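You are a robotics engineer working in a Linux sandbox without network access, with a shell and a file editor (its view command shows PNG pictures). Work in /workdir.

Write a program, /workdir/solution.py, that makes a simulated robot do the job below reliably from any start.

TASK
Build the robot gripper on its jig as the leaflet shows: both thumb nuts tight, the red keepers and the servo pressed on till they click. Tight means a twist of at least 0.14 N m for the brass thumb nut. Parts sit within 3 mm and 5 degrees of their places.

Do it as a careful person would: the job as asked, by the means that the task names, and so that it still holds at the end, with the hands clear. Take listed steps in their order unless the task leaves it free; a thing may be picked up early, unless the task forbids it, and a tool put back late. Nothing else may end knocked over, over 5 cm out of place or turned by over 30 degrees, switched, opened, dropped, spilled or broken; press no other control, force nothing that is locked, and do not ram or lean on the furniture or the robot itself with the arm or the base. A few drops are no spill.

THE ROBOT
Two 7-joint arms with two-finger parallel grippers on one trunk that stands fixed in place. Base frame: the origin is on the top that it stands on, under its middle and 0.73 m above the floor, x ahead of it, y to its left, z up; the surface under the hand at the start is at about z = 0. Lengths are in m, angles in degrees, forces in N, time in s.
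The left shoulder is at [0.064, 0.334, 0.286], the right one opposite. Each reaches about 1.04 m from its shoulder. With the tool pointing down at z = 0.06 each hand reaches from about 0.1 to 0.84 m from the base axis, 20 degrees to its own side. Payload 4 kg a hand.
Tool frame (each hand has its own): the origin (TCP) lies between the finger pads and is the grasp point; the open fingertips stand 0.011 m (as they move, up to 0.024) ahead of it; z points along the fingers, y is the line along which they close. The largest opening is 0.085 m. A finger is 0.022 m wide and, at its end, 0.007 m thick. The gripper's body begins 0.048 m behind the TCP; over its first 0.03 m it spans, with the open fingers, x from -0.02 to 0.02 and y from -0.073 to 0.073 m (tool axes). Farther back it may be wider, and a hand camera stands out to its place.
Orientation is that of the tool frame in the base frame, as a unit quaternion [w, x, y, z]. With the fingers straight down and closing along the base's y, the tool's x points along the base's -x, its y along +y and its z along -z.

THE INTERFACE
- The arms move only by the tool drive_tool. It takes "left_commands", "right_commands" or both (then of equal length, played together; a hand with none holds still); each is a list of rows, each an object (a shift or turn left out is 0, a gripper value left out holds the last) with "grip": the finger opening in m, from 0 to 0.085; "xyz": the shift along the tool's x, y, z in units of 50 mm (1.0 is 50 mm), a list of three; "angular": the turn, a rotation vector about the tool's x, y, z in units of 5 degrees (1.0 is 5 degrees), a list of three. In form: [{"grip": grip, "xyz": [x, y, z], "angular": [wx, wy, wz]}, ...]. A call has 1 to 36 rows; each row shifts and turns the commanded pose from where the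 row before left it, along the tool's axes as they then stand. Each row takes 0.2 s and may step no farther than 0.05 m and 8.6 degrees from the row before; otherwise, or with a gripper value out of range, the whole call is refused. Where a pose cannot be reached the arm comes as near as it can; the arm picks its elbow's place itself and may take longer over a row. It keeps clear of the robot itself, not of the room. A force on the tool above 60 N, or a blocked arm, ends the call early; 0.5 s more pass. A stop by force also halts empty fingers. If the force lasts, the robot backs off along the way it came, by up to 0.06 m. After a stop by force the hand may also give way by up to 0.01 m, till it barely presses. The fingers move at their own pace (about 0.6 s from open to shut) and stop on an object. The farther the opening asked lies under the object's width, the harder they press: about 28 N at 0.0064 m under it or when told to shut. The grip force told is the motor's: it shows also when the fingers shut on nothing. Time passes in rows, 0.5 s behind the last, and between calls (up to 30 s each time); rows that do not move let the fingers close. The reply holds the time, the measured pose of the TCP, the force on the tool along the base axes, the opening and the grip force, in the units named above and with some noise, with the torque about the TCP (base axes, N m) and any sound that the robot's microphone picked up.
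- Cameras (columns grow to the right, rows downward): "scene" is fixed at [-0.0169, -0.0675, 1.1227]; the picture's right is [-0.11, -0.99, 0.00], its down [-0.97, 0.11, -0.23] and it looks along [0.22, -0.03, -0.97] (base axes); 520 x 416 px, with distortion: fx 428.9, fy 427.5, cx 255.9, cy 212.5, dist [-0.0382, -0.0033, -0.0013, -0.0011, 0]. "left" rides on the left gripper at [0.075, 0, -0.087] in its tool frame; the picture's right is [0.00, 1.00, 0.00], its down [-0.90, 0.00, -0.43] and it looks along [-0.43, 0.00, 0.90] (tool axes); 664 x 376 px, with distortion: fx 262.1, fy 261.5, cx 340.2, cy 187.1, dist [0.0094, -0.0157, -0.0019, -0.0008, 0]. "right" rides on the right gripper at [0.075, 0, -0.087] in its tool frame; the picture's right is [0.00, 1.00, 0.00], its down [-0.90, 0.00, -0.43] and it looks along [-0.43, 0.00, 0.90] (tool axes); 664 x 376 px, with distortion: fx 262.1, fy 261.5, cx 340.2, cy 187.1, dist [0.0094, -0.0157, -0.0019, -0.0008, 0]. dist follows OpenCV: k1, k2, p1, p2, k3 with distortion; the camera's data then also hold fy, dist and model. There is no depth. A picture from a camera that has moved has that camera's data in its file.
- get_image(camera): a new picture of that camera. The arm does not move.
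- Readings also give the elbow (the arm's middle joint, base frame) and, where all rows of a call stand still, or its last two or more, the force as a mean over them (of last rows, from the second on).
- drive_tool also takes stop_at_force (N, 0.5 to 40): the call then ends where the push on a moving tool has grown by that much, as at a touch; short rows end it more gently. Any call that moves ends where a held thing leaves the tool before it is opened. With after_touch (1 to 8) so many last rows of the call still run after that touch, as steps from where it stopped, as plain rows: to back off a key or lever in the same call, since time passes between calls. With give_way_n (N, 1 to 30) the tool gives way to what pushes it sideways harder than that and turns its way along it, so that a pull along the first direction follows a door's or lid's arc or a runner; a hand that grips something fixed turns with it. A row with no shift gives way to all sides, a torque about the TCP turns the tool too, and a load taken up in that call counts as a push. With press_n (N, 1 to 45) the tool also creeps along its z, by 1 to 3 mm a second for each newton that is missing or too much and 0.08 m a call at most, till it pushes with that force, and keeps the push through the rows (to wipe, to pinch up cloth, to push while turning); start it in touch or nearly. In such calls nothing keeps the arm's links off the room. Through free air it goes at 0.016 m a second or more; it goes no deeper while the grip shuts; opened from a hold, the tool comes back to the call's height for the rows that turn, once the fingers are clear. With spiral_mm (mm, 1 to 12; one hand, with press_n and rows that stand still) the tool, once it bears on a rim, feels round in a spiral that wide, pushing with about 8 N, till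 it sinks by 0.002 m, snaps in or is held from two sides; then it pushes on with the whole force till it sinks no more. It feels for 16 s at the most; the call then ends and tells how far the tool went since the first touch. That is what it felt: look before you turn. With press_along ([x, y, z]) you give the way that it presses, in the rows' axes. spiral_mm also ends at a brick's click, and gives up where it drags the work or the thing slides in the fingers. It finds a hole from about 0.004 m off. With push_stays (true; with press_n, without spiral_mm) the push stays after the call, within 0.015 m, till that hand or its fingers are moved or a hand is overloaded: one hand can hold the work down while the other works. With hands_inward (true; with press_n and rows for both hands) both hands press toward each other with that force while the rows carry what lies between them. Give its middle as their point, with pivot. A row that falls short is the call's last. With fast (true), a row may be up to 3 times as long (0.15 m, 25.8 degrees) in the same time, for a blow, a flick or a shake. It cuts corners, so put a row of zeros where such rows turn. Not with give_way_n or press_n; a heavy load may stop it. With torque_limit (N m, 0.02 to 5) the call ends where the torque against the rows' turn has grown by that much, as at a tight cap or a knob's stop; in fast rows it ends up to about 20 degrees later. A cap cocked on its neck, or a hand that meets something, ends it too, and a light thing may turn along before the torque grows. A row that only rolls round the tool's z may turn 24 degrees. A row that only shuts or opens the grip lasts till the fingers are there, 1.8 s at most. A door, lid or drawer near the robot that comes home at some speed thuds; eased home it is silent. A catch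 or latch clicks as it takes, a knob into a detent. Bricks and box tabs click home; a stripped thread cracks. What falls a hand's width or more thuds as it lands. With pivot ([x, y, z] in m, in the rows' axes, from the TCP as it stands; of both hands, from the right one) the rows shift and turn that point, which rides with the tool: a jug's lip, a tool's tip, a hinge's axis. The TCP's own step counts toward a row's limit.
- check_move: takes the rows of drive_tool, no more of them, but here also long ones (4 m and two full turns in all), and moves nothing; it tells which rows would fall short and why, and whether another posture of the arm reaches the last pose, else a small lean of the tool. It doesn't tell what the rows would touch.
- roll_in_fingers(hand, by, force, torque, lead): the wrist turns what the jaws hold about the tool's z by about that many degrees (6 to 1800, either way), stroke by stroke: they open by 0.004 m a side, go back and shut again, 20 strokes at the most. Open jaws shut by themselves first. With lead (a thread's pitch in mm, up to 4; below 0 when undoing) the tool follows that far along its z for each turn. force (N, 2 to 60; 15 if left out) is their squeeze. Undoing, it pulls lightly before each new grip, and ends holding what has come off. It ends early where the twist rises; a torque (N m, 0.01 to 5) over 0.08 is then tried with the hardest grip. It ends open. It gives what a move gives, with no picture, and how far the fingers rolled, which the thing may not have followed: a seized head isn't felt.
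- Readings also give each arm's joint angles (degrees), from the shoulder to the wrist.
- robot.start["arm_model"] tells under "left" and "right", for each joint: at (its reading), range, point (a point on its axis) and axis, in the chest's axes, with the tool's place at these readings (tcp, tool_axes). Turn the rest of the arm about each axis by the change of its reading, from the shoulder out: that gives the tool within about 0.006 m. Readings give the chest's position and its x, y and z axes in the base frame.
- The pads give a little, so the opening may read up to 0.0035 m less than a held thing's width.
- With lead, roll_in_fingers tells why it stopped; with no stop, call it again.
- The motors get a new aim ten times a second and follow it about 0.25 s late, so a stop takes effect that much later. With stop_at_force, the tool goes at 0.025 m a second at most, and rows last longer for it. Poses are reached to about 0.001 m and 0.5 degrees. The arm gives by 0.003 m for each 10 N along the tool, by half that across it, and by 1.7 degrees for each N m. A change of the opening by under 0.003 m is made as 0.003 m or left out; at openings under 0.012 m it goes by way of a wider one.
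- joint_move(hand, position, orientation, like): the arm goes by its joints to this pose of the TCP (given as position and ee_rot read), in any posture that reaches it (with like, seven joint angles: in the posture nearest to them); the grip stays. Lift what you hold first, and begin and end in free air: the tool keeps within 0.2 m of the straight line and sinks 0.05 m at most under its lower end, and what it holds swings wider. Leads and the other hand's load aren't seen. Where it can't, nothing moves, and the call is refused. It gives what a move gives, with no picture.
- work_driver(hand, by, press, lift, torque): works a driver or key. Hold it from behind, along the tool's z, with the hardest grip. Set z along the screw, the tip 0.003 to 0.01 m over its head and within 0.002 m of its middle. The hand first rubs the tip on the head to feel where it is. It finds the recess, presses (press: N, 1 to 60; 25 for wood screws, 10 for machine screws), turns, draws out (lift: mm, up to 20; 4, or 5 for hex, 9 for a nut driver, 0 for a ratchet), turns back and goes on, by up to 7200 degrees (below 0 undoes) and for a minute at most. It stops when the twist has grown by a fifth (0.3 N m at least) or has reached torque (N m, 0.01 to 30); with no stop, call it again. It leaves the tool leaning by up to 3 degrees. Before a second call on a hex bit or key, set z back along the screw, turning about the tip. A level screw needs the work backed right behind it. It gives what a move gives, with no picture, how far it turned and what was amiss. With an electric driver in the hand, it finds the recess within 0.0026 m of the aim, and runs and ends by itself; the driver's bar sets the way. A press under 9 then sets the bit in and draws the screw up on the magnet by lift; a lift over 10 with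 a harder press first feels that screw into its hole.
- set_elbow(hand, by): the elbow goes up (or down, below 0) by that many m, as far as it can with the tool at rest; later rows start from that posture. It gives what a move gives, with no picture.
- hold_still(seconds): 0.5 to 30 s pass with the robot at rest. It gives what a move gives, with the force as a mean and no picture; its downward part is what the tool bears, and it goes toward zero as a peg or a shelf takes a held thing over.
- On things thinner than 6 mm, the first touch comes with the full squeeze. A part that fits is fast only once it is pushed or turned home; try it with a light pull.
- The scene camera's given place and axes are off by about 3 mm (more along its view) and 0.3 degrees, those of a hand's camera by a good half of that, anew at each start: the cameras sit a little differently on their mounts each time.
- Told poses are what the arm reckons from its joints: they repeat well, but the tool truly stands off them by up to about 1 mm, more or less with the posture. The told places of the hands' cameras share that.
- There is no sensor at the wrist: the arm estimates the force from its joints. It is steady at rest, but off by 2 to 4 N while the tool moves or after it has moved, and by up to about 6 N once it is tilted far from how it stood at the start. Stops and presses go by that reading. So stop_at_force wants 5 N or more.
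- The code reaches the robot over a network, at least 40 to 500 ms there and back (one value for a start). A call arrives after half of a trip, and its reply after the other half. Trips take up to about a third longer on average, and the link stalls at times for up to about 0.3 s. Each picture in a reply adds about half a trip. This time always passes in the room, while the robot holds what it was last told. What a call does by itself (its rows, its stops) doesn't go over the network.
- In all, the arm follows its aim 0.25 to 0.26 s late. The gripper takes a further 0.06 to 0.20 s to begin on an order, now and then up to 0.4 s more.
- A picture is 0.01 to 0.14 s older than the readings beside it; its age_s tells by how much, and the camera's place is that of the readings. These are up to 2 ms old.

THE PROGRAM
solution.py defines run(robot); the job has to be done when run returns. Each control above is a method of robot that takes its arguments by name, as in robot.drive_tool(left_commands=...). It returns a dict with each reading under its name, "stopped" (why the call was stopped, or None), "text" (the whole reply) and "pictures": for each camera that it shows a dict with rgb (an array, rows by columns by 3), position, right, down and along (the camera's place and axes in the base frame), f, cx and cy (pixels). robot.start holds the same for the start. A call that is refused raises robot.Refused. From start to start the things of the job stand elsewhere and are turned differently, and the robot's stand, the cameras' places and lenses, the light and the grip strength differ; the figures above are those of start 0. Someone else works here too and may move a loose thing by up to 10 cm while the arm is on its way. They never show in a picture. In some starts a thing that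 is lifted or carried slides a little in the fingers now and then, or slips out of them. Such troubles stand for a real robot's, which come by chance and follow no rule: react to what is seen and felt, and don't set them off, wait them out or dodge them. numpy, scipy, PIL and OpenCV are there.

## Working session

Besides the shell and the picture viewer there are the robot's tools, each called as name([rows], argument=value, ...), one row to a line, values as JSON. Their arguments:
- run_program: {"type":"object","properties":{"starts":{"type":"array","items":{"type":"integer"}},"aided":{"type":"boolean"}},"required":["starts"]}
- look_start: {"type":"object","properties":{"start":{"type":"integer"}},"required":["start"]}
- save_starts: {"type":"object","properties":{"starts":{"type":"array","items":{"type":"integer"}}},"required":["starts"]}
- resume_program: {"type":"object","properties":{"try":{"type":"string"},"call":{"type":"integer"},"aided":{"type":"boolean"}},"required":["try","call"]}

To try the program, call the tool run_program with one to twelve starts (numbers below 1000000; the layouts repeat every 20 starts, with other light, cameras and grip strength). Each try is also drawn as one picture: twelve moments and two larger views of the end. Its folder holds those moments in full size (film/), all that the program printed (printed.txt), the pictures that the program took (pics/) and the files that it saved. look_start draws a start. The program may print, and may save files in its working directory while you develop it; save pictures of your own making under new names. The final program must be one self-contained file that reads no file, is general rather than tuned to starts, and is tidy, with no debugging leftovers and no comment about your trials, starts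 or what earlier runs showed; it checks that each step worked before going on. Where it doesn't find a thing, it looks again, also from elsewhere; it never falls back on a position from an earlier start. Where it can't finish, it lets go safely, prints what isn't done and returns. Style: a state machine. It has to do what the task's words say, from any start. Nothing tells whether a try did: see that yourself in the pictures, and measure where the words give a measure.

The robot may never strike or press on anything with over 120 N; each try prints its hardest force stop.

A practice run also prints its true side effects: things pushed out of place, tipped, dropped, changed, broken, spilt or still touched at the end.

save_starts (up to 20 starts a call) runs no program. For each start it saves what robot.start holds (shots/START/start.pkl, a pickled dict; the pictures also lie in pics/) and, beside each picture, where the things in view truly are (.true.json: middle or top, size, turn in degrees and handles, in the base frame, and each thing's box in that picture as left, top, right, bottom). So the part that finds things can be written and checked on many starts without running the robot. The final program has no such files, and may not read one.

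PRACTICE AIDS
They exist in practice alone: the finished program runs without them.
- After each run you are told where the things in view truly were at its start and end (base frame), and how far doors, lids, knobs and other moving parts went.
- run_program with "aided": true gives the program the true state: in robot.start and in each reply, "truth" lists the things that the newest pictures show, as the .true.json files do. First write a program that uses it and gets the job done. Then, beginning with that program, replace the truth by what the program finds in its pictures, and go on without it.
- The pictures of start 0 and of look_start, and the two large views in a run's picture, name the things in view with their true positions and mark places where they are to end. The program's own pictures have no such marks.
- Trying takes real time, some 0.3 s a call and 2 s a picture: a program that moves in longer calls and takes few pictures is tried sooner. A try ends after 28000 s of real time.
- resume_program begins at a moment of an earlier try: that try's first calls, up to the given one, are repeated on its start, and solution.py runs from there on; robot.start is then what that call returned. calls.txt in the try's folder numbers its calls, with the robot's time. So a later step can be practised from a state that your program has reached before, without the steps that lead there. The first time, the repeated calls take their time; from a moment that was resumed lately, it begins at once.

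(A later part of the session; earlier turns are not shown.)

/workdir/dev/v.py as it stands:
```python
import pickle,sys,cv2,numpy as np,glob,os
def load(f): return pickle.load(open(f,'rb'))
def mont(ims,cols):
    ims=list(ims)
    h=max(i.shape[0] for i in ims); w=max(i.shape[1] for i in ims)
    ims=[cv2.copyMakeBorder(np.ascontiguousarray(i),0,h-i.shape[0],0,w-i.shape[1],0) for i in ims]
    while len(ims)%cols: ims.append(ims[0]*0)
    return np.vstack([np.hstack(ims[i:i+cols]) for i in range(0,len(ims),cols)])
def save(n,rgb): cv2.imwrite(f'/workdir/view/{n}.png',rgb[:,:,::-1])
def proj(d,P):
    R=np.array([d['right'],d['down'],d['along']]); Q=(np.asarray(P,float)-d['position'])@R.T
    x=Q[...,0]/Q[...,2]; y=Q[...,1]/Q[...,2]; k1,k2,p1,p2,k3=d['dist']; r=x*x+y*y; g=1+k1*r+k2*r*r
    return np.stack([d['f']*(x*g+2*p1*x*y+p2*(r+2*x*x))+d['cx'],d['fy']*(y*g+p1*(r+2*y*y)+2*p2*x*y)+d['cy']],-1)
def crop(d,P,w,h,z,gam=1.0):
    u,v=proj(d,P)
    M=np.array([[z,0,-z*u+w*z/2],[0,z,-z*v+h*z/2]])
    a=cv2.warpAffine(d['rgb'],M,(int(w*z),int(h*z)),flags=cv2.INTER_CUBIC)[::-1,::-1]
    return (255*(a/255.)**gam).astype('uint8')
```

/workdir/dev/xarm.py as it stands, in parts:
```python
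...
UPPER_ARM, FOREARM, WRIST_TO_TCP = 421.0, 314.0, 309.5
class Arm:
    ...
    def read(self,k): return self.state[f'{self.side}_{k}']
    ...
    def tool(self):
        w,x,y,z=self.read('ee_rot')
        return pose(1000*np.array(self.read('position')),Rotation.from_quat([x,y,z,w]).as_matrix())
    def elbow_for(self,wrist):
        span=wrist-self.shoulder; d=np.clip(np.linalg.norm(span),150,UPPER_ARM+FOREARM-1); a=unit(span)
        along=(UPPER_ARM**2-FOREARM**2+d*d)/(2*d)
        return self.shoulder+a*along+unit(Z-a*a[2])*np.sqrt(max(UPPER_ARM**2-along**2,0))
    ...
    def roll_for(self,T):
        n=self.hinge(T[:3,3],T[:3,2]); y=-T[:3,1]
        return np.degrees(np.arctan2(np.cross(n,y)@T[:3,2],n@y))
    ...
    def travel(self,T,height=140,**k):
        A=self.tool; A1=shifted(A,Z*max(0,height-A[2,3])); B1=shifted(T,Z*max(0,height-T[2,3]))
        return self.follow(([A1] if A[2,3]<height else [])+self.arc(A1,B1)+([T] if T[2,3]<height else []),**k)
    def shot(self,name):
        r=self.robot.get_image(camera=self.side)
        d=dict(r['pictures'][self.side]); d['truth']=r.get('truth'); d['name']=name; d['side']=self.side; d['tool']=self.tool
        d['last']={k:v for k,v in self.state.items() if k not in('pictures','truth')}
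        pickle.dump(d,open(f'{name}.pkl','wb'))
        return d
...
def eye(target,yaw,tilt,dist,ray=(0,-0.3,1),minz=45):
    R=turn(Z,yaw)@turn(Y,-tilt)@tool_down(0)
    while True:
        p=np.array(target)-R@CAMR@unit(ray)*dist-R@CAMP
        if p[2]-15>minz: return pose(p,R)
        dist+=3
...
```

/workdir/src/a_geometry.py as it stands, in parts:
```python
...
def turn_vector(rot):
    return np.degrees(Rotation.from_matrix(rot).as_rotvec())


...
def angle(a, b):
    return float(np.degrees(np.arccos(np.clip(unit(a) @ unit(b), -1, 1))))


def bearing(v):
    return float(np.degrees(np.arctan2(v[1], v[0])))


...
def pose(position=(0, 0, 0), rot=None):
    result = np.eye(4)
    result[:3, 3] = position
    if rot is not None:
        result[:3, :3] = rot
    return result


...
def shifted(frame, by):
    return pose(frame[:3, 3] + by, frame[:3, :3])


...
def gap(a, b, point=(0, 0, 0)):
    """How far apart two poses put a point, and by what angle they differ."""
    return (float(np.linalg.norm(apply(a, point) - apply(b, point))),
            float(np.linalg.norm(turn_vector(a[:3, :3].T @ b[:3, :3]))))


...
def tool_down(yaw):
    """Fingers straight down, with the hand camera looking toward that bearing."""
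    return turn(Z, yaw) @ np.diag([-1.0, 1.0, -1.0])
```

run_program(starts=[0,1,2,3,4,5,6,7], aided=true)

```text
start 0: the program ran to its end; ended at 48 s after 27 calls; force stops 0; side effects: none; picture: runs/006_start0/film.png
truly, at the start (base frame, m): white palm plate middle [0.172, 0.19, 0.023], turned -91.0 degrees; yellow-dot gripper finger middle [0.394, 0.427, 0.015], turned 100.0 degrees; yellow gear arm middle [0.303, 0.011, 0.016], turned 9.0 degrees; orange link middle [0.252, -0.397, 0.01], turned -85.0 degrees; blue-dot gripper finger middle [0.426, 0.084, 0.015], turned 41.0 degrees; blue gear arm middle [0.365, -0.281, 0.017], turned -125.0 degrees; orange link middle [0.358, -0.413, 0.009], turned -92.0 degrees; aluminium wrist stub middle [0.469, 0.268, 0.016], turned 160.0 degrees; white cover plate middle [0.183, 0.04, 0.011], turned 43.0 degrees; red pin keeper middle [0.27, -0.475, 0.017], turned 0.0 degrees; red pin keeper middle [0.32, -0.475, 0.017], turned 0.0 degrees; brass thumb nut middle [0.315, -0.08, 0.015], turned 93.0 degrees; brass thumb nut middle [0.27, -0.126, 0.015], turned 65.0 degrees; black servo middle [0.608, -0.32, 0.019], turned 33.0 degrees; leaflet middle [0.62, -0.05, 0.133], turned -91.0 degrees
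truly, at the end (base frame, m): white palm plate middle [0.172, 0.19, 0.023], turned -91.0 degrees; yellow-dot gripper finger middle [0.394, 0.427, 0.015], turned 100.0 degrees; yellow gear arm middle [0.303, 0.011, 0.016], turned 9.0 degrees; orange link middle [0.252, -0.397, 0.01], turned -85.0 degrees; blue-dot gripper finger middle [0.426, 0.084, 0.015], turned 41.0 degrees; blue gear arm middle [0.365, -0.281, 0.017], turned -125.0 degrees; orange link middle [0.358, -0.413, 0.009], turned -92.0 degrees; aluminium wrist stub middle [0.469, 0.268, 0.016], turned 160.0 degrees; white cover plate middle [0.183, 0.04, 0.011], turned 43.0 degrees; red pin keeper middle [0.27, -0.475, 0.017], turned 0.0 degrees; red pin keeper middle [0.32, -0.475, 0.017], turned 0.0 degrees; brass thumb nut middle [0.315, -0.08, 0.015], turned 93.0 degrees; brass thumb nut middle [0.27, -0.126, 0.015], turned 65.0 degrees; black servo middle [0.608, -0.32, 0.019], turned 33.0 degrees
right t 1.9 [ 267. -625.  260.] err [-0.6  0.2  0.1] 0.13 [-15.2, 12.3, 48.7, 105.6, -10.1, 66.6, -127.7] 140 [-0.3, -0.6, 0.1]
left t 4.3 [340.  -5. 233.] err [ 0.3 -0.4  0. ] 0.0 [88.6, 29.1, 58.7, 95.5, -26.2, 70.4, 65.9] 40 [-0.1, 0.4, 0.1]
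left t 7.2 [340. 245. 233.] err [-0.1  0.1 -0.5] 0.08 [81.6, 4.6, 70.4, 119.6, -5.0, 58.9, 81.4] 73 [1.5, -0.3, -1.1]
left t 9.9 [340. 495. 233.] err [-0.2  0.4  0. ] 0.0 [28.7, 13.8, 72.0, 114.8, -14.9, 61.7, 140.0] 121 [0.9, -0.2, -0.6]
left t 13.8 [340. 595. 233.] err [ 0.4 -0.1  0.6] 0.16 [9.4, 54.6, 106.7, 105.1, -51.6, 94.1, 12.6] -47 [0.4, 0.2, -1.1]
left t 16.8 [340. 345. 233.] err [-0.3 -0.7  0.5] 0.26 [55.9, 58.3, 125.0, 121.3, -45.0, 98.3, -10.9] -87 [1.5, 2.2, -1.4]
left t 19.5 [340.  95. 233.] err [-0.4  0.6  0.3] 0.27 [90.8, 62.7, 116.9, 108.5, -54.8, 103.9, -61.4] -130 [1.4, 1.5, -0.6]
left t 23.4 [267. 625. 260.] err [ 0.6 -0.2  2.1] 0.27 [2.1, 48.7, 108.7, 105.5, -45.3, 93.2, -73.0] -130 [0.9, -0.2, -1.9]
right t 28.0 [340.   5. 233.] err [ 0.1  0.  -0.5] 0.27 [30.2, 24.2, -28.6, 93.5, 12.7, 65.5, 28.1] -40 [1.2, -0.4, 0.2]
right t 31.1 [ 340. -245.  233.] err [-0.7 -0.4  0. ] 0.24 [-4.4, 4.0, -22.4, 117.6, 2.0, 58.5, 71.0] -73 [1.2, 0.1, 0.3]
right t 33.9 [ 340. -495.  233.] err [-0.6  0.1 -1.1] 0.41 [-32.7, 7.8, -2.3, 113.1, 0.5, 59.5, 119.9] -121 [0.8, -0.9, 0.2]
right t 37.8 [ 340. -595.  233.] err [ 0.6 -0.7  0.3] 0.34 [9.3, 30.2, 78.7, 105.0, -31.4, 71.3, -11.1] 47 [0.4, -0.6, 0.4]
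right t 40.8 [ 340. -345.  233.] err [0.9 0.4 0.8] 0.32 [71.9, 31.3, 108.0, 121.1, -31.2, 72.3, -40.9] 87 [0.7, -0.9, 0.4]
right t 43.5 [340. -95. 233.] err [-0.8  0.4  0.4] 0.23 [96.4, 49.4, 104.8, 108.6, -47.3, 88.6, -72.7] 130 [1.1, -0.7, 1.6]
right t 47.4 [ 267. -625.  260.] err [-0.3 -0.5  0.9] 0.28 [4.4, 41.1, 101.7, 105.8, -40.1, 85.6, -80.0] 130 [0.9, 0.3, 0.5]
67.69964408874512

start 1: the program ran to its end; ended at 43 s after 27 calls; force stops 0; side effects: none; picture: runs/006_start1/film.png
truly, at the start (base frame, m): white palm plate middle [0.184, 0.379, 0.03], turned 174.0 degrees; yellow-dot gripper finger middle [0.293, 0.414, 0.025], turned 174.0 degrees; yellow gear arm middle [0.147, -0.455, 0.008], turned -53.0 degrees; orange link middle [0.232, -0.323, 0.009], turned -87.0 degrees; blue-dot gripper finger middle [0.269, 0.067, 0.026], turned -170.0 degrees; blue gear arm middle [0.315, -0.231, 0.017], turned -125.0 degrees; orange link middle [0.305, -0.336, 0.009], turned -86.0 degrees; aluminium wrist stub middle [0.365, -0.103, 0.012], turned 52.0 degrees; white cover plate middle [0.325, 0.265, 0.02], turned 180.0 degrees; red pin keeper middle [0.236, -0.404, 0.009], turned 2.0 degrees; red pin keeper middle [0.291, -0.425, 0.011], turned -90.0 degrees; brass thumb nut middle [0.26, -0.107, 0.015], turned -62.0 degrees; brass thumb nut middle [0.442, 0.058, 0.007], turned 138.0 degrees; black servo middle [0.363, -0.408, 0.023], turned 44.0 degrees; leaflet middle [0.575, -0.027, 0.133], turned -89.0 degrees
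truly, at the end (base frame, m): white palm plate middle [0.184, 0.379, 0.03], turned 174.0 degrees; yellow-dot gripper finger middle [0.293, 0.414, 0.025], turned 174.0 degrees; yellow gear arm middle [0.147, -0.455, 0.008], turned -53.0 degrees; orange link middle [0.232, -0.323, 0.009], turned -87.0 degrees; blue-dot gripper finger middle [0.269, 0.067, 0.026], turned -170.0 degrees; blue gear arm middle [0.315, -0.231, 0.017], turned -125.0 degrees; orange link middle [0.305, -0.336, 0.009], turned -86.0 degrees; aluminium wrist stub middle [0.365, -0.103, 0.012], turned 52.0 degrees; white cover plate middle [0.325, 0.265, 0.02], turned 180.0 degrees; red pin keeper middle [0.236, -0.404, 0.009], turned 2.0 degrees; red pin keeper middle [0.291, -0.425, 0.011], turned -90.0 degrees; brass thumb nut middle [0.26, -0.107, 0.015], turned -62.0 degrees; brass thumb nut middle [0.442, 0.058, 0.007], turned 138.0 degrees; black servo middle [0.363, -0.408, 0.023], turned 44.0 degrees
right t 2.1 [ 267. -625.  260.] err [-0.2 -0.  -0.3] 0.31 [-14.8, 12.5, 49.5, 105.6, -10.6, 66.6, -126.9] 140 [0.9, 2.9, -0.6]
left t 4.3 [340.  -5. 233.] err [ 0.1  0.  -0.4] 0.34 [91.8, 31.7, 65.5, 95.8, -30.3, 72.4, 69.8] 40 [1.3, -0.7, 0.3]
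left t 6.8 [340. 245. 233.] err [ 1.2 -0.4  0.4] 0.44 [90.2, 7.0, 81.6, 119.6, -8.0, 59.4, 85.9] 73 [-0.8, -1.6, -0.6]
left t 9.1 [340. 495. 233.] err [-0.8  0.4 -0.3] 0.16 [29.3, 14.5, 73.6, 114.9, -15.9, 62.0, 141.4] 121 [0.4, 0.9, -0.5]
left t 12.5 [340. 595. 233.] err [-0.4 -0.3  0.3] 0.3 [9.0, 55.8, 107.9, 105.3, -52.4, 95.4, 13.5] -47 [0.6, -0.5, -1.7]
left t 15.0 [340. 345. 233.] err [0.2 0.3 0.5] 0.23 [55.0, 59.5, 125.7, 121.2, -45.3, 99.5, -10.0] -87 [0.3, -0.7, -1.0]
left t 17.3 [340.  95. 233.] err [-0.3  0.   0.3] 0.4 [90.3, 63.7, 117.7, 108.3, -55.2, 105.2, -60.7] -130 [0.5, 0.6, -1.4]
left t 21.6 [267. 625. 260.] err [ 0.3 -0.8  0.3] 0.36 [3.0, 47.3, 107.7, 106.3, -44.7, 91.2, -73.4] -129 [-0.2, 0.3, -0.2]
right t 25.9 [340.   5. 233.] err [ 1.5 -0.5 -1.1] 0.3 [30.4, 24.3, -28.0, 93.3, 12.4, 65.6, 28.4] -40 [-0.1, 2.0, 0.1]
right t 28.4 [ 340. -245.  233.] err [ 0.4  0.  -1.2] 0.4 [-4.4, 4.5, -22.1, 117.4, 1.7, 58.7, 71.3] -73 [0.9, 1.1, -0.6]
right t 30.7 [ 340. -495.  233.] err [ 0.5 -0.4  0.5] 0.23 [-32.9, 7.6, -2.4, 113.0, 0.3, 59.3, 120.6] -121 [0.5, 2.5, -0.7]
right t 34.2 [ 340. -595.  233.] err [ 0.1 -0.1  1. ] 0.26 [9.4, 29.4, 77.9, 105.1, -30.7, 70.7, -12.2] 47 [-0.6, 1.7, -3.0]
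right t 36.8 [ 340. -345.  233.] err [-0.2  0.6  0.5] 0.23 [72.2, 30.9, 108.2, 121.4, -31.0, 72.0, -40.8] 87 [0.1, 2.0, -0.4]
right t 39.1 [340. -95. 233.] err [-0.1  0.1  0. ] 0.23 [96.4, 48.9, 104.0, 108.4, -46.9, 88.0, -73.3] 130 [0.2, 1.4, -0.3]
right t 42.9 [ 267. -625.  260.] err [-0.4 -0.1 -1.3] 0.39 [4.2, 41.5, 101.7, 106.0, -40.4, 85.7, -80.2] 130 [-1.1, 2.3, 0.8]
70.4329092502594

start 2: the program ran to its end; ended at 44 s after 27 calls; force stops 0; side effects: none; picture: runs/006_start2/film.png
truly, at the start (base frame, m): white palm plate middle [0.318, 0.11, 0.034], turned 46.0 degrees; yellow-dot gripper finger middle [0.52, 0.303, 0.015], turned 12.0 degrees; yellow gear arm middle [0.183, -0.042, 0.008], turned -13.0 degrees; orange link middle [0.282, -0.315, 0.009], turned -92.0 degrees; blue-dot gripper finger middle [0.515, 0.387, 0.021], turned -86.0 degrees; blue gear arm middle [0.365, -0.256, 0.017], turned -109.0 degrees; orange link middle [0.341, -0.344, 0.01], turned -91.0 degrees; aluminium wrist stub middle [0.349, 0.467, 0.011], turned 130.0 degrees; white cover plate middle [0.474, 0.053, 0.008], turned 5.0 degrees; red pin keeper middle [0.27, -0.425, 0.017], turned 0.0 degrees; red pin keeper middle [0.32, -0.425, 0.017], turned 0.0 degrees; brass thumb nut middle [0.371, -0.369, 0.011], turned -32.0 degrees; brass thumb nut middle [0.411, -0.048, 0.007], turned 54.0 degrees; black servo middle [0.462, -0.077, 0.019], turned 121.0 degrees; leaflet middle [0.624, 0.0, 0.133], turned -90.0 degrees
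truly, at the end (base frame, m): white palm plate middle [0.318, 0.11, 0.034], turned 46.0 degrees; yellow-dot gripper finger middle [0.52, 0.303, 0.015], turned 12.0 degrees; yellow gear arm middle [0.183, -0.042, 0.008], turned -13.0 degrees; orange link middle [0.282, -0.315, 0.009], turned -92.0 degrees; blue-dot gripper finger middle [0.515, 0.387, 0.021], turned -86.0 degrees; blue gear arm middle [0.365, -0.256, 0.017], turned -109.0 degrees; orange link middle [0.341, -0.344, 0.01], turned -91.0 degrees; white cover plate middle [0.474, 0.053, 0.008], turned 5.0 degrees; red pin keeper middle [0.27, -0.425, 0.017], turned 0.0 degrees; red pin keeper middle [0.32, -0.425, 0.017], turned 0.0 degrees; brass thumb nut middle [0.371, -0.369, 0.011], turned -32.0 degrees; brass thumb nut middle [0.411, -0.048, 0.007], turned 54.0 degrees; black servo middle [0.462, -0.077, 0.019], turned 121.0 degrees
right t 1.6 [ 266. -625.  260.] err [-0.2  0.4  0.4] 0.24 [-27.5, 10.6, 33.2, 105.3, -6.5, 65.9, -132.0] 140 [-0.3, 0.4, -0.2]
left t 4.1 [340.  -5. 233.] err [-0.5  0.8  0. ] 0.3 [85.8, 27.1, 53.3, 95.7, -23.2, 68.9, 63.1] 40 [-0.3, -0.1, -0.6]
left t 6.8 [340. 245. 233.] err [-0.5 -0.3  1.1] 0.16 [74.5, 3.4, 61.7, 119.4, -3.5, 59.1, 78.7] 73 [0.2, 0.1, -0.9]
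left t 9.3 [340. 495. 233.] err [-0.5 -0.5  0.7] 0.4 [28.5, 12.8, 70.8, 115.0, -13.6, 61.1, 138.3] 121 [0.3, -0.5, 0.6]
left t 12.9 [340. 595. 233.] err [-0.2  0.  -0.7] 0.3 [9.6, 53.6, 105.4, 105.1, -50.9, 92.9, 11.9] -47 [0.0, 0.0, 0.0]
left t 15.5 [340. 345. 233.] err [ 0.4 -0.2  0.9] 0.23 [54.6, 59.6, 125.7, 121.0, -45.3, 100.1, -9.4] -87 [-0.7, 0.7, -1.2]
left t 18.0 [340.  95. 233.] err [ 0.7  0.  -0.6] 0.32 [90.2, 64.6, 118.6, 108.5, -55.7, 105.6, -60.2] -130 [0.1, 0.8, -0.4]
left t 21.9 [266. 625. 260.] err [-1.9  0.2  0.7] 0.42 [2.3, 47.6, 107.6, 105.9, -44.4, 91.8, -74.1] -130 [0.7, -0.2, 0.0]
right t 26.3 [340.   5. 233.] err [ 1.4 -0.7 -1.7] 0.0 [21.6, 27.2, -41.7, 93.3, 19.3, 66.9, 22.2] -40 [-0.9, 1.2, -0.7]
right t 29.0 [ 340. -245.  233.] err [-0.7  0.9  0.2] 0.23 [-22.8, 5.7, -42.4, 117.1, 4.4, 58.8, 68.1] -73 [0.7, 1.8, 1.7]
right t 31.5 [ 340. -495.  233.] err [ 0.3 -1.1  2. ] 0.11 [-51.3, 8.7, -23.4, 112.2, 4.2, 59.9, 116.1] -120 [2.3, -0.2, 0.7]
right t 35.2 [ 340. -595.  233.] err [0.6 0.8 0.4] 0.16 [7.3, 26.3, 72.1, 105.1, -26.9, 68.4, -16.6] 47 [1.2, 2.2, 1.5]
right t 37.9 [ 340. -345.  233.] err [-0.9  0.1 -0.3] 0.23 [78.0, 20.3, 102.9, 121.6, -21.8, 64.6, -54.5] 87 [-0.6, 1.3, -2.0]
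right t 40.4 [340. -95. 233.] err [ 0.3  0.2 -0.2] 0.11 [98.2, 38.0, 93.6, 108.5, -39.0, 77.6, -83.8] 130 [0.0, 0.1, 0.2]
right t 44.1 [ 266. -625.  260.] err [-0.7 -0.2 -0.8] 0.34 [5.1, 34.4, 94.9, 106.1, -35.0, 79.8, -87.2] 130 [1.8, 1.3, -0.7]
69.90298461914062

start 3: the program ran to its end; ended at 50 s after 27 calls; force stops 0; side effects: none; picture: runs/006_start3/film.png
truly, at the start (base frame, m): white palm plate middle [0.225, 0.219, 0.033], turned -45.0 degrees; yellow-dot gripper finger middle [0.166, 0.385, 0.017], turned -91.0 degrees; yellow gear arm middle [0.396, -0.064, 0.008], turned -95.0 degrees; orange link middle [0.305, -0.412, 0.009], turned -96.0 degrees; blue-dot gripper finger middle [0.315, 0.061, 0.023], turned 178.0 degrees; blue gear arm middle [0.323, -0.269, 0.017], turned -125.0 degrees; orange link middle [0.237, -0.359, 0.009], turned -92.0 degrees; aluminium wrist stub middle [0.211, -0.188, 0.014], turned 22.0 degrees; white cover plate middle [0.208, 0.051, 0.016], turned -153.0 degrees; red pin keeper middle [0.22, -0.475, 0.017], turned 0.0 degrees; red pin keeper middle [0.27, -0.475, 0.017], turned 0.0 degrees; brass thumb nut middle [0.386, -0.366, 0.011], turned 36.0 degrees; brass thumb nut middle [0.255, -0.068, 0.017], turned 43.0 degrees; black servo middle [0.044, -0.146, 0.019], turned 106.0 degrees; leaflet middle [0.568, -0.091, 0.133], turned -91.0 degrees
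truly, at the end (base frame, m): white palm plate middle [0.225, 0.219, 0.033], turned -45.0 degrees; yellow-dot gripper finger middle [0.166, 0.385, 0.017], turned -91.0 degrees; yellow gear arm middle [0.396, -0.064, 0.008], turned -95.0 degrees; orange link middle [0.305, -0.412, 0.009], turned -96.0 degrees; blue-dot gripper finger middle [0.315, 0.061, 0.023], turned 178.0 degrees; blue gear arm middle [0.323, -0.269, 0.017], turned -125.0 degrees; orange link middle [0.237, -0.359, 0.009], turned -92.0 degrees; aluminium wrist stub middle [0.211, -0.188, 0.014], turned 22.0 degrees; white cover plate middle [0.208, 0.051, 0.016], turned -153.0 degrees; red pin keeper middle [0.22, -0.475, 0.017], turned 0.0 degrees; red pin keeper middle [0.27, -0.475, 0.017], turned 0.0 degrees; brass thumb nut middle [0.386, -0.366, 0.011], turned 36.0 degrees; brass thumb nut middle [0.255, -0.068, 0.017], turned 43.0 degrees; black servo middle [0.044, -0.146, 0.019], turned 106.0 degrees
right t 2.0 [ 266. -625.  260.] err [-0.4  0.2 -0.8] 0.24 [-11.3, 12.9, 53.8, 106.1, -11.4, 66.5, -126.2] 140 [-0.4, 0.9, 0.3]
left t 4.5 [340.  -5. 233.] err [-0.3  0.  -0.3] 0.27 [94.4, 34.5, 71.2, 95.9, -33.6, 74.4, 73.1] 40 [-0.5, 1.7, -0.8]
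left t 7.6 [340. 245. 233.] err [ 0.1  0.1 -0.9] 0.54 [91.7, 11.9, 88.3, 119.5, -13.9, 61.3, 93.6] 73 [-0.5, 0.4, 0.1]
left t 10.4 [340. 495. 233.] err [-0.9 -0.4  0.8] 0.18 [30.9, 14.7, 75.5, 115.0, -16.3, 62.1, 142.0] 120 [-0.3, 1.7, 0.1]
left t 14.6 [340. 595. 233.] err [0.1 0.1 0.4] 0.52 [8.9, 56.3, 108.3, 105.2, -52.7, 95.9, 13.5] -47 [0.0, 1.0, -0.3]
left t 17.8 [340. 345. 233.] err [-1.   0.1  0.5] 0.18 [54.6, 59.8, 126.0, 121.3, -45.2, 100.1, -9.1] -87 [0.8, 2.9, -0.2]
left t 20.9 [340.  95. 233.] err [-1.  -0.2  1.1] 0.18 [93.0, 58.7, 113.3, 108.5, -52.8, 99.1, -64.7] -130 [0.3, 0.4, -1.3]
left t 25.1 [266. 625. 260.] err [0.4 0.5 0.6] 0.37 [2.8, 47.3, 107.6, 106.1, -44.7, 91.2, -74.1] -130 [0.3, 1.5, 0.2]
right t 29.8 [340.   5. 233.] err [-2.1  0.4  2.3] 0.16 [32.6, 23.3, -25.1, 93.4, 10.7, 65.7, 29.7] -40 [0.4, -0.6, -0.5]
right t 32.9 [ 340. -245.  233.] err [ 0.9  0.  -1.3] 0.47 [-1.1, 4.2, -18.2, 117.5, 1.0, 58.5, 72.5] -73 [0.4, 1.7, 0.2]
right t 35.8 [ 340. -495.  233.] err [ 0.6 -0.2  0.1] 0.2 [-29.5, 7.5, 1.3, 113.1, -0.1, 59.3, 121.0] -121 [-1.0, 1.8, -0.8]
right t 40.0 [ 340. -595.  233.] err [0.2 0.2 0.5] 0.28 [10.1, 30.8, 80.1, 105.3, -32.2, 71.6, -10.4] 47 [-0.9, 0.7, 0.0]
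right t 43.0 [ 340. -345.  233.] err [0.4 0.  0.6] 0.3 [70.6, 33.4, 109.4, 121.3, -32.9, 74.0, -37.6] 87 [0.8, 0.3, 0.5]
right t 45.9 [340. -95. 233.] err [-0.2  0.2 -1.1] 0.23 [95.5, 52.0, 106.7, 108.5, -48.9, 91.1, -71.0] 130 [-0.2, 0.3, -0.4]
right t 50.2 [ 266. -625.  260.] err [ 1.6 -0.  -0.1] 0.45 [3.9, 43.1, 103.2, 105.7, -41.6, 87.4, -78.8] 130 [0.2, 1.5, 0.2]
69.62709021568298

start 4: the program ran to its end; ended at 42 s after 27 calls; force stops 0; side effects: none; picture: runs/006_start4/film.png
truly, at the start (base frame, m): white palm plate middle [0.232, 0.302, 0.03], turned -45.0 degrees; yellow-dot gripper finger middle [0.335, 0.282, 0.019], turned 176.0 degrees; yellow gear arm middle [0.544, -0.252, 0.008], turned 165.0 degrees; orange link middle [0.363, -0.308, 0.009], turned -106.0 degrees; blue-dot gripper finger middle [0.271, 0.453, 0.027], turned 131.0 degrees; blue gear arm middle [0.361, -0.19, 0.017], turned -122.0 degrees; orange link middle [0.432, -0.294, 0.009], turned -60.0 degrees; aluminium wrist stub middle [0.431, 0.284, 0.016], turned -152.0 degrees; white cover plate middle [0.218, 0.08, 0.013], turned 165.0 degrees; red pin keeper middle [0.304, -0.281, 0.009], turned 1.0 degrees; red pin keeper middle [0.282, -0.372, 0.012], turned 0.0 degrees; brass thumb nut middle [0.181, -0.029, 0.007], turned -10.0 degrees; brass thumb nut middle [0.364, -0.059, 0.015], turned 19.0 degrees; black servo middle [0.35, -0.012, 0.027], turned -21.0 degrees; leaflet middle [0.612, 0.173, 0.133], turned -89.0 degrees
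truly, at the end (base frame, m): white palm plate middle [0.232, 0.302, 0.03], turned -45.0 degrees; yellow-dot gripper finger middle [0.335, 0.282, 0.019], turned 176.0 degrees; yellow gear arm middle [0.544, -0.252, 0.008], turned 165.0 degrees; orange link middle [0.363, -0.308, 0.009], turned -106.0 degrees; blue-dot gripper finger middle [0.271, 0.453, 0.027], turned 131.0 degrees; blue gear arm middle [0.361, -0.19, 0.017], turned -122.0 degrees; orange link middle [0.432, -0.294, 0.009], turned -60.0 degrees; aluminium wrist stub middle [0.431, 0.284, 0.016], turned -152.0 degrees; white cover plate middle [0.218, 0.08, 0.013], turned 165.0 degrees; red pin keeper middle [0.304, -0.281, 0.009], turned 1.0 degrees; red pin keeper middle [0.282, -0.372, 0.012], turned 0.0 degrees; brass thumb nut middle [0.181, -0.029, 0.007], turned -10.0 degrees; brass thumb nut middle [0.364, -0.059, 0.015], turned 19.0 degrees; black servo middle [0.35, -0.012, 0.027], turned -21.0 degrees
right t 2.2 [ 266. -625.  260.] err [-0.2 -0.  -0.2] 0.24 [1.1, 19.7, 74.6, 106.0, -20.3, 70.0, -115.0] 140 [0.7, -2.4, -1.0]
left t 4.6 [340.  -5. 233.] err [ 0.4 -0.4  0. ] 0.23 [81.1, 25.4, 45.5, 95.2, -19.4, 67.8, 59.1] 40 [1.7, 1.2, -1.2]
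left t 7.0 [340. 245. 233.] err [-0.4  0.6 -0.5] 0.18 [66.9, 2.9, 53.4, 119.6, -2.7, 58.5, 77.8] 73 [1.0, 0.8, 0.1]
left t 9.3 [340. 495. 233.] err [ 0.6 -0.2  1. ] 0.16 [25.7, 11.9, 67.1, 114.7, -12.7, 61.0, 137.1] 120 [0.5, -0.1, -1.3]
left t 12.7 [340. 595. 233.] err [ 0.1  0.2 -0.9] 0.34 [10.2, 51.7, 103.6, 105.2, -49.6, 90.6, 10.0] -47 [1.3, -0.1, -0.8]
left t 15.2 [340. 345. 233.] err [-0.1 -0.2  1.4] 0.34 [55.0, 59.1, 125.3, 120.9, -45.0, 99.6, -10.2] -87 [1.4, 0.8, -0.4]
left t 17.4 [340.  95. 233.] err [-0.6 -0.5 -0.5] 0.18 [90.7, 63.9, 117.9, 108.5, -55.3, 104.8, -61.0] -130 [2.4, 1.2, -0.2]
left t 21.0 [266. 625. 260.] err [1.  0.6 0.8] 0.16 [2.7, 47.0, 107.1, 105.9, -44.5, 91.1, -74.9] -130 [1.6, 0.0, -0.4]
right t 25.4 [340.   5. 233.] err [ 1.   0.1 -0.9] 0.36 [43.7, 22.0, -8.7, 93.7, 3.7, 64.8, 36.3] -40 [-1.1, -0.4, -0.1]
right t 27.9 [ 340. -245.  233.] err [ 0.7 -0.4 -0.1] 0.34 [17.3, 3.3, 0.9, 118.1, -0.1, 58.5, 74.0] -73 [0.0, -2.1, -0.5]
right t 30.1 [ 340. -495.  233.] err [-0.3 -0.4  0.4] 0.23 [-12.8, 7.2, 20.2, 113.8, -2.8, 59.4, 124.2] -121 [0.1, -0.6, 0.9]
right t 33.6 [ 340. -595.  233.] err [0.3 0.8 0. ] 0.16 [10.9, 34.6, 84.8, 105.0, -35.7, 74.8, -6.5] 47 [-0.3, -1.7, -0.7]
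right t 36.0 [ 340. -345.  233.] err [0.1 0.2 0.1] 0.23 [67.5, 39.5, 112.5, 121.2, -36.7, 79.0, -31.0] 87 [-0.5, -0.8, -0.3]
right t 38.3 [340. -95. 233.] err [ 1.  -0.4  0.1] 0.26 [93.4, 57.4, 111.9, 108.5, -52.2, 97.2, -65.9] 130 [0.7, 0.2, -1.5]
right t 41.8 [ 266. -625.  260.] err [-2.3  0.5  0.4] 0.27 [2.9, 46.5, 106.8, 106.2, -43.7, 90.6, -74.8] 130 [-0.7, -1.8, 1.3]
59.61533784866333

start 5: the program ran to its end; ended at 42 s after 27 calls; force stops 0; side effects: none; picture: runs/006_start5/film.png
truly, at the start (base frame, m): white palm plate middle [0.269, 0.324, 0.033], turned 47.0 degrees; yellow-dot gripper finger middle [0.405, 0.329, 0.023], turned 12.0 degrees; yellow gear arm middle [0.36, -0.45, 0.008], turned 174.0 degrees; orange link middle [0.382, -0.333, 0.009], turned -108.0 degrees; blue-dot gripper finger middle [0.354, 0.152, 0.023], turned 179.0 degrees; blue gear arm middle [0.361, -0.183, 0.017], turned -129.0 degrees; orange link middle [0.29, -0.295, 0.01], turned -98.0 degrees; aluminium wrist stub middle [0.439, 0.204, 0.011], turned 40.0 degrees; white cover plate middle [0.227, 0.201, 0.014], turned 96.0 degrees; red pin keeper middle [0.27, -0.375, 0.017], turned 0.0 degrees; red pin keeper middle [0.333, -0.359, 0.009], turned 3.0 degrees; brass thumb nut middle [0.176, -0.053, 0.007], turned -26.0 degrees; brass thumb nut middle [0.178, -0.392, 0.007], turned -165.0 degrees; black servo middle [0.344, -0.003, 0.027], turned 68.0 degrees; leaflet middle [0.619, 0.056, 0.133], turned -89.0 degrees
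truly, at the end (base frame, m): white palm plate middle [0.269, 0.324, 0.033], turned 47.0 degrees; yellow-dot gripper finger middle [0.405, 0.329, 0.023], turned 12.0 degrees; yellow gear arm middle [0.36, -0.45, 0.008], turned 174.0 degrees; orange link middle [0.382, -0.333, 0.009], turned -108.0 degrees; blue-dot gripper finger middle [0.354, 0.152, 0.023], turned 179.0 degrees; blue gear arm middle [0.361, -0.183, 0.017], turned -129.0 degrees; orange link middle [0.29, -0.295, 0.01], turned -98.0 degrees; aluminium wrist stub middle [0.439, 0.204, 0.011], turned 40.0 degrees; white cover plate middle [0.227, 0.201, 0.014], turned 96.0 degrees; red pin keeper middle [0.27, -0.375, 0.017], turned 0.0 degrees; red pin keeper middle [0.333, -0.359, 0.009], turned 3.0 degrees; brass thumb nut middle [0.176, -0.053, 0.007], turned -26.0 degrees; brass thumb nut middle [0.178, -0.392, 0.007], turned -165.0 degrees; black servo middle [0.344, -0.003, 0.027], turned 68.0 degrees
right t 2.0 [ 266. -625.  260.] err [0.4 0.4 0.5] 0.17 [-15.7, 12.0, 47.7, 105.7, -9.7, 66.3, -128.3] 140 [0.7, 0.1, -0.6]
left t 4.3 [340.  -5. 233.] err [ 0.2  0.6 -0.5] 0.2 [91.6, 31.6, 65.1, 95.8, -30.1, 72.3, 69.6] 40 [1.3, -0.5, -1.9]
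left t 6.8 [340. 245. 233.] err [ 0.4 -0.3 -0.2] 0.26 [89.9, 6.8, 81.1, 119.7, -7.6, 59.3, 85.0] 73 [0.3, -2.2, -0.1]
left t 9.2 [340. 495. 233.] err [ 0.   0.3 -0.2] 0.33 [29.4, 14.7, 73.6, 114.6, -15.8, 62.3, 141.3] 120 [0.9, -1.6, -0.8]
left t 12.7 [340. 595. 233.] err [ 0.  -0.3  0.5] 0.3 [9.0, 55.5, 107.7, 105.3, -52.3, 95.3, 13.5] -47 [0.6, -1.0, 0.8]
left t 15.2 [340. 345. 233.] err [-0.8 -0.3  0.5] 0.3 [55.3, 59.4, 125.9, 121.5, -45.2, 99.4, -9.9] -87 [0.4, -1.0, -0.9]
left t 17.5 [340.  95. 233.] err [-2.  -0.2 -0.1] 0.41 [90.5, 63.9, 117.8, 108.3, -55.1, 105.2, -60.6] -130 [1.0, -1.2, -1.1]
left t 21.1 [266. 625. 260.] err [ 1.   0.9 -1.4] 0.41 [2.1, 47.8, 107.0, 105.7, -44.8, 91.7, -74.1] -130 [0.6, -2.0, -0.2]
right t 25.5 [340.   5. 233.] err [-1.1 -0.1 -0.8] 0.32 [29.4, 24.4, -29.4, 93.4, 12.5, 65.8, 28.2] -40 [0.2, 0.0, -0.5]
right t 28.0 [ 340. -245.  233.] err [-0.3  0.6  0.2] 0.18 [-5.4, 4.2, -23.4, 117.4, 1.9, 58.7, 71.1] -73 [0.2, -0.1, 0.5]
right t 30.3 [ 340. -495.  233.] err [ 0.1 -1.   0.2] 0.08 [-33.9, 7.6, -3.4, 113.0, 0.5, 59.3, 120.4] -121 [0.2, -0.6, 0.6]
right t 33.9 [ 340. -595.  233.] err [0.4 0.5 0.5] 0.2 [8.7, 28.9, 76.6, 105.0, -30.1, 70.5, -12.9] 47 [0.3, -0.3, 0.5]
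right t 36.4 [ 340. -345.  233.] err [0.4 0.2 0. ] 0.51 [73.1, 28.5, 106.5, 121.3, -29.2, 70.1, -44.2] 87 [-0.1, -0.4, 0.1]
right t 38.7 [340. -95. 233.] err [-1.   0.2 -1.6] 0.26 [96.8, 46.4, 101.5, 108.5, -45.3, 85.5, -75.6] 130 [0.6, -0.3, 0.0]
right t 42.3 [ 266. -625.  260.] err [ 2.5 -0.6  1.9] 0.3 [5.2, 39.1, 100.0, 105.8, -38.8, 83.8, -82.4] 130 [1.1, -1.0, -0.9]
62.97521114349365

start 6: the program ran to its end; ended at 48 s after 27 calls; force stops 0; side effects: none; picture: runs/006_start6/film.png
truly, at the start (base frame, m): white palm plate middle [0.232, 0.167, 0.028], turned 84.0 degrees; yellow-dot gripper finger middle [0.246, 0.63, 0.015], turned -96.0 degrees; yellow gear arm middle [0.341, 0.258, 0.019], turned 140.0 degrees; orange link middle [0.283, -0.169, 0.009], turned -95.0 degrees; blue-dot gripper finger middle [0.21, 0.364, 0.015], turned 16.0 degrees; blue gear arm middle [0.363, -0.087, 0.017], turned -124.0 degrees; orange link middle [0.441, -0.09, 0.009], turned -59.0 degrees; aluminium wrist stub middle [0.351, 0.114, 0.018], turned 165.0 degrees; white cover plate middle [0.417, 0.577, 0.012], turned 80.0 degrees; red pin keeper middle [0.37, -0.185, 0.009], turned 13.0 degrees; red pin keeper middle [0.418, -0.166, 0.009], turned 11.0 degrees; brass thumb nut middle [0.322, 0.018, 0.015], turned -83.0 degrees; brass thumb nut middle [0.481, 0.187, 0.007], turned 71.0 degrees; black servo middle [0.152, -0.215, 0.019], turned -43.0 degrees; leaflet middle [0.622, 0.162, 0.133], turned -90.0 degrees
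truly, at the end (base frame, m): white palm plate middle [0.232, 0.167, 0.028], turned 84.0 degrees; yellow-dot gripper finger middle [0.246, 0.63, 0.015], turned -96.0 degrees; yellow gear arm middle [0.341, 0.258, 0.019], turned 140.0 degrees; orange link middle [0.283, -0.169, 0.009], turned -95.0 degrees; blue-dot gripper finger middle [0.21, 0.364, 0.015], turned 16.0 degrees; blue gear arm middle [0.363, -0.087, 0.017], turned -124.0 degrees; orange link middle [0.441, -0.09, 0.009], turned -59.0 degrees; aluminium wrist stub middle [0.351, 0.114, 0.018], turned 165.0 degrees; white cover plate middle [0.417, 0.577, 0.012], turned 80.0 degrees; red pin keeper middle [0.37, -0.185, 0.009], turned 13.0 degrees; red pin keeper middle [0.418, -0.166, 0.009], turned 11.0 degrees; brass thumb nut middle [0.322, 0.018, 0.015], turned -83.0 degrees; brass thumb nut middle [0.481, 0.187, 0.007], turned 71.0 degrees; black servo middle [0.152, -0.215, 0.019], turned -43.0 degrees
right t 3.6 [ 266. -625.  260.] err [-0.9  0.2 -0.6] 0.25 [-75.0, 11.4, -23.4, 104.0, 4.8, 65.4, 134.8] -140 [0.8, 0.0, -0.1]
left t 6.5 [340.  -5. 233.] err [-0.2  0.2 -0.3] 0.3 [60.6, 21.5, 14.8, 94.5, -5.8, 65.0, 45.8] 40 [-0.9, 0.9, -0.8]
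left t 9.3 [340. 245. 233.] err [-0.8  0.4 -0.9] 0.3 [36.6, 2.8, 21.3, 118.9, -1.5, 58.5, 75.3] 73 [-2.4, -1.2, -2.8]
left t 11.8 [340. 495. 233.] err [0.3 0.  0.5] 0.16 [7.4, 8.2, 43.3, 114.4, -6.4, 59.7, 128.8] 120 [0.7, -0.8, -2.4]
left t 15.6 [340. 595. 233.] err [ 0.  -0.2 -0.3] 0.11 [11.2, 35.3, 86.1, 105.3, -36.7, 75.2, -5.3] -47 [-1.7, -1.2, -2.0]
left t 18.5 [340. 345. 233.] err [-0.4  0.   1.3] 0.2 [67.0, 40.9, 113.8, 121.3, -37.5, 80.2, -29.4] -87 [0.5, 0.7, -2.3]
left t 21.0 [340.  95. 233.] err [ 0.8  0.1 -0.2] 0.16 [92.6, 58.8, 113.1, 108.4, -53.0, 99.0, -64.7] -130 [0.6, 2.1, -0.3]
left t 24.7 [266. 625. 260.] err [-1.5 -0.3  0.3] 0.4 [2.5, 47.5, 107.6, 106.0, -44.5, 91.6, -73.9] -130 [0.4, -0.5, -2.3]
right t 29.2 [340.   5. 233.] err [-0.9 -0.5  0.3] 0.3 [23.5, 26.1, -38.7, 93.5, 17.3, 66.5, 23.9] -40 [-0.1, 0.6, -0.4]
right t 32.0 [ 340. -245.  233.] err [-0.6 -0.2  0.7] 0.18 [-16.6, 5.0, -35.4, 117.1, 3.3, 58.9, 69.7] -73 [-0.8, 1.2, -0.1]
right t 34.5 [ 340. -495.  233.] err [-0.8 -0.1  1.7] 0.38 [-48.1, 8.3, -19.9, 112.6, 3.6, 59.7, 116.5] -121 [-0.6, 1.0, -1.5]
right t 38.3 [ 340. -595.  233.] err [0.2 0.  0.5] 0.23 [7.1, 26.4, 72.2, 105.0, -27.0, 68.5, -16.6] 47 [0.1, 0.2, -0.1]
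right t 41.0 [ 340. -345.  233.] err [-0.2  0.5 -0.8] 0.3 [77.8, 20.4, 102.7, 121.6, -21.9, 64.6, -54.7] 87 [0.0, -0.4, -1.1]
right t 43.5 [340. -95. 233.] err [-1.2  0.6  1.1] 0.41 [98.5, 38.3, 94.5, 108.7, -39.4, 78.1, -82.9] 130 [-0.2, 0.6, -1.1]
right t 47.4 [ 266. -625.  260.] err [-0.9 -0.2  0.8] 0.19 [5.7, 34.8, 96.0, 106.2, -35.2, 80.1, -86.3] 130 [-0.5, -0.1, -0.3]
69.08408260345459

start 7: the program ran to its end; ended at 43 s after 27 calls; force stops 0; side effects: none; picture: runs/006_start7/film.png
truly, at the start (base frame, m): white palm plate middle [0.208, 0.378, 0.023], turned -171.0 degrees; yellow-dot gripper finger middle [0.446, 0.392, 0.027], turned -15.0 degrees; yellow gear arm middle [0.443, -0.353, 0.017], turned 117.0 degrees; orange link middle [0.283, -0.35, 0.009], turned -93.0 degrees; blue-dot gripper finger middle [0.545, 0.337, 0.015], turned -141.0 degrees; blue gear arm middle [0.361, -0.235, 0.017], turned -127.0 degrees; orange link middle [0.343, -0.339, 0.01], turned -78.0 degrees; aluminium wrist stub middle [0.244, 0.114, 0.013], turned -105.0 degrees; white cover plate middle [0.359, 0.313, 0.02], turned -8.0 degrees; red pin keeper middle [0.27, -0.425, 0.017], turned 0.0 degrees; red pin keeper middle [0.359, -0.42, 0.009], turned -17.0 degrees; brass thumb nut middle [0.462, -0.194, 0.011], turned 9.0 degrees; black servo middle [0.454, -0.236, 0.023], turned -4.0 degrees; leaflet middle [0.613, -0.045, 0.133], turned -86.0 degrees
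truly, at the end (base frame, m): white palm plate middle [0.208, 0.378, 0.023], turned -171.0 degrees; yellow-dot gripper finger middle [0.446, 0.392, 0.027], turned -15.0 degrees; yellow gear arm middle [0.443, -0.353, 0.017], turned 117.0 degrees; orange link middle [0.283, -0.35, 0.009], turned -93.0 degrees; blue-dot gripper finger middle [0.545, 0.337, 0.015], turned -141.0 degrees; blue gear arm middle [0.361, -0.235, 0.017], turned -127.0 degrees; orange link middle [0.343, -0.339, 0.01], turned -78.0 degrees; aluminium wrist stub middle [0.244, 0.114, 0.013], turned -105.0 degrees; white cover plate middle [0.359, 0.313, 0.02], turned -8.0 degrees; red pin keeper middle [0.27, -0.425, 0.017], turned 0.0 degrees; red pin keeper middle [0.359, -0.42, 0.009], turned -17.0 degrees; brass thumb nut middle [0.336, 0.106, 0.015], turned 95.0 degrees; brass thumb nut middle [0.462, -0.194, 0.011], turned 9.0 degrees; black servo middle [0.454, -0.236, 0.023], turned -4.0 degrees
right t 2.1 [ 267. -625.  260.] err [-0.1  0.1 -0.2] 0.29 [-3.0, 16.1, 66.1, 106.1, -15.7, 67.8, -120.6] 140 [0.2, 0.8, -1.4]
left t 4.4 [340.  -5. 233.] err [-0.1  0.   0.4] 0.26 [93.2, 33.5, 69.2, 95.7, -32.7, 74.0, 72.4] 40 [-0.9, 0.8, 0.4]
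left t 7.0 [340. 245. 233.] err [ 0.2  0.3 -0.3] 0.08 [92.8, 9.7, 87.1, 119.8, -11.2, 60.2, 90.0] 73 [0.8, 1.3, 0.1]
left t 9.3 [340. 495. 233.] err [-0.6  0.3  0.3] 0.11 [30.3, 14.4, 74.6, 115.0, -15.8, 61.9, 141.4] 121 [0.3, -1.1, -2.2]
left t 12.8 [340. 595. 233.] err [-0.2 -0.8  0.6] 0.23 [8.9, 56.1, 108.2, 105.1, -52.5, 95.9, 13.6] -47 [-1.0, 0.9, 0.5]
left t 15.3 [340. 345. 233.] err [-1.   0.6  0.7] 0.2 [54.8, 59.6, 125.9, 121.3, -45.2, 99.8, -9.2] -87 [-0.2, 1.2, 0.7]
left t 17.9 [340.  95. 233.] err [ 0.7 -0.1  0.6] 0.24 [92.9, 58.6, 113.1, 108.5, -52.8, 98.7, -64.9] -130 [0.3, -1.5, 1.5]
left t 21.4 [267. 625. 260.] err [-1.5 -0.5  0.7] 0.53 [2.8, 47.2, 107.9, 106.5, -44.7, 91.3, -73.8] -130 [0.8, -1.1, 0.3]
right t 25.8 [340.   5. 233.] err [ 1.6 -0.6  1.4] 0.23 [39.2, 22.2, -14.7, 93.4, 6.0, 65.2, 34.5] -40 [0.8, 0.6, -0.8]
right t 28.3 [ 340. -245.  233.] err [ 0.3  0.  -0.2] 0.3 [9.6, 3.5, -7.2, 117.8, 0.2, 58.7, 73.0] -73 [1.9, 1.8, -0.8]
right t 30.7 [ 340. -495.  233.] err [ 0.8 -0.1  0.3] 0.2 [-19.8, 7.3, 12.4, 113.5, -1.9, 59.4, 123.2] -120 [0.2, 0.9, -0.7]
right t 34.2 [ 340. -595.  233.] err [ 0.  -0.5  0.6] 0.34 [10.0, 31.0, 80.3, 105.2, -32.4, 71.8, -10.2] 47 [-1.6, 1.3, -1.1]
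right t 36.9 [ 340. -345.  233.] err [-0.7  1.1  0.2] 0.16 [70.8, 33.9, 109.7, 121.5, -33.1, 74.3, -37.3] 87 [-1.4, 1.6, -1.4]
right t 39.3 [340. -95. 233.] err [ 0.3 -0.7 -0.4] 0.16 [95.4, 51.6, 106.5, 108.6, -48.8, 90.8, -70.8] 130 [-0.2, 0.1, -1.7]
right t 43.0 [ 267. -625.  260.] err [-0.2  0.6  3. ] 0.24 [4.5, 42.4, 103.6, 105.9, -41.1, 87.0, -78.7] 130 [0.4, 0.9, -1.5]
62.4078369140625
```

```bash
cd /workdir
grep -B1 joint_move runs/005_start0/calls.txt | awk '{if($4=="joint_move")printf "%.1f ",$2-p; p=$2}'; python3 -c "
import sys; sys.path.insert(0,'dev')
from v import *
ims=[]
for s in range(8):
    d=load(f'runs/006_start{s}/left1.pkl'); e=load(f'runs/006_start{s}/right1.pkl'); print(d['cx'],d['cy'],d['dist'],e['cx'],e['f'],d['age_s'])
for s,n in [(1,'left1'),(2,'left4'),(3,'right0'),(4,'left1'),(5,'left0'),(6,'right0'),(7,'left0'),(7,'right1'),(2,'right1')]:
    ims.append(load(f'runs/006_start{s}/{n}.pkl')['rgb'][:330])
save('a',mont(ims,3))
"
cat src/a_geometry.py dev/xarm.py > solution.py; cat >> solution.py <<'E'
import builtins
LOG=open('log.txt','w')
def print(*a): builtins.print(*a,file=LOG,flush=True)
def like(a,T):
    w=T[:3,3]-WRIST_TO_TCP*T[:3,2]; e=a.elbow_for(w); s=1 if a.side=='left' else -1
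    return [-s*bearing(w-a.shoulder),angle(Z,e-a.shoulder),0,angle(e-a.shoulder,w-e),0,angle(w-e,T[:3,2]),s*a.roll_for(T)]
def jm(a,T):
    x,y,z,w=Rotation.from_matrix(T[:3,:3]).as_quat()
    r=a.robot.joint_move(hand=a.side,position=(T[:3,3]/1000).tolist(),orientation=[w,x,y,z],like=like(a,T)); a.state.update(r)
    print('jm',r['clock'],np.round(like(a,T)),a.read('joint angles'),np.round(a.tool[:3,3]-T[:3,3],1),gap(a.tool,T)[1])
def raw(a,rows,ref,**k):
    r=a.robot.drive_tool(**{a.side+'_commands':rows},**k); a.state.update(r)
    print('  raw',r['clock'],np.round(a.tool[:3,3]-ref[:3,3],1),np.round(turn_vector(a.tool[:3,:3]@ref[:3,:3].T),2),a.read('joint angles')[2],a.read('force'),a.read('opening'),r['stopped'])
    return r
def run(robot):
    st=dict(robot.start); L=Arm(robot,'left',st); R=Arm(robot,'right',st)
    for yaw in (60,-90):
        T=pose([560,400,80],tool_down(yaw)); jm(L,shifted(T,Z*60))
        raw(L,[{'xyz':[0,0,.6],'grip':0.03}]*2,T)
        raw(L,[{}]*2,T); raw(L,[{}]*5,T)
        for i in range(4): raw(L,[{'xyz':(T[:3,:3].T@[0.3,0,0]/50).tolist()}],T)
        for i in range(4): raw(L,[{'xyz':(T[:3,:3].T@[-0.3,0,0]/50).tolist()}],T)
        for i in range(5): raw(L,[{'xyz':[0,0,.04]}]*3,T)
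        r=raw(L,[{'xyz':[0,0,.04]}]*20,T,stop_at_force=6); print(r['text'][:600])
        raw(L,[{}]*3,T)
        raw(L,[{'xyz':[0,0,.04]}],T);raw(L,[{'xyz':[0,0,.04]}],T)
        raw(L,[{'xyz':[0,0,-.1]}],T)
        r=raw(L,[{}]*10,T,press_n=15); print(r['text'][-500:])
        raw(L,[{}]*3,T)
        raw(L,[{'xyz':[0,0,-1]}]*2,T)
        r=robot.set_elbow(hand='left',by=0.3); st.update(r); print('elbow',r['clock'],L.read('joint angles'),r['stopped'])
    jm(L,pose([330,90,130],tool_down(90)))
    R.travel(eye([330,90,200],90,62,270,ray=(0,-0.2,1)))
    for g in (85,50,20,0):
        raw(L,[{'grip':g/1000}],L.tool); R.shot(f'g{g}'); L.shot(f'own{g}')
    jm(L,pose([330,90,130],tool_down(180))); R.shot('side')
    jm(L,pose([330,90,70],tool_down(180))); R.shot('side2')
E
```

```text
3.3 3.3 4.8 5.1 3.5 6.0 5.8 8.0 4.5 4.5 3.6 8.2 7.3 11.4 6.1 4.2 7.5 7.5 12.9 4.2 5.2 3.3 2.7 3.7 4.1 12.7 3.8 5.4 3.1 2.5 3.8 4.2 7.8 4.7 2.8 2.4 3.5 2.9 8.1 4.5 3.7 7.0 3.7 5.1 4.8 5.3 4.5 4.1 4.8 13.1 5.1 3.7 4.1 6.6 3.0 2.5 7.7 4.1 10.3 3.4 4.2 3.6 5.5 7.1 4.1 6.0 4.6 13.5 5.8 4.4 3.3 4.5 5.7 3.3 340.2 187.1 [ 0.0094 -0.0157 -0.0019 -0.0008  0.    ] 340.2 262.1 0.069
340.2 187.1 [ 0.0094 -0.0157 -0.0019 -0.0008  0.    ] 340.2 262.1 0.114
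340.2 187.1 [ 0.0094 -0.0157 -0.0019 -0.0008  0.    ] 340.2 262.1 0.028
340.2 187.1 [ 0.0094 -0.0157 -0.0019 -0.0008  0.    ] 340.2 262.1 0.032
340.2 187.1 [ 0.0094 -0.0157 -0.0019 -0.0008  0.    ] 340.2 262.1 0.101
340.2 187.1 [ 0.0094 -0.0157 -0.0019 -0.0008  0.    ] 340.2 262.1 0.049
340.2 187.1 [ 0.0094 -0.0157 -0.0019 -0.0008  0.    ] 340.2 262.1 0.02
340.2 187.1 [ 0.0094 -0.0157 -0.0019 -0.0008  0.    ] 340.2 262.1 0.031
```

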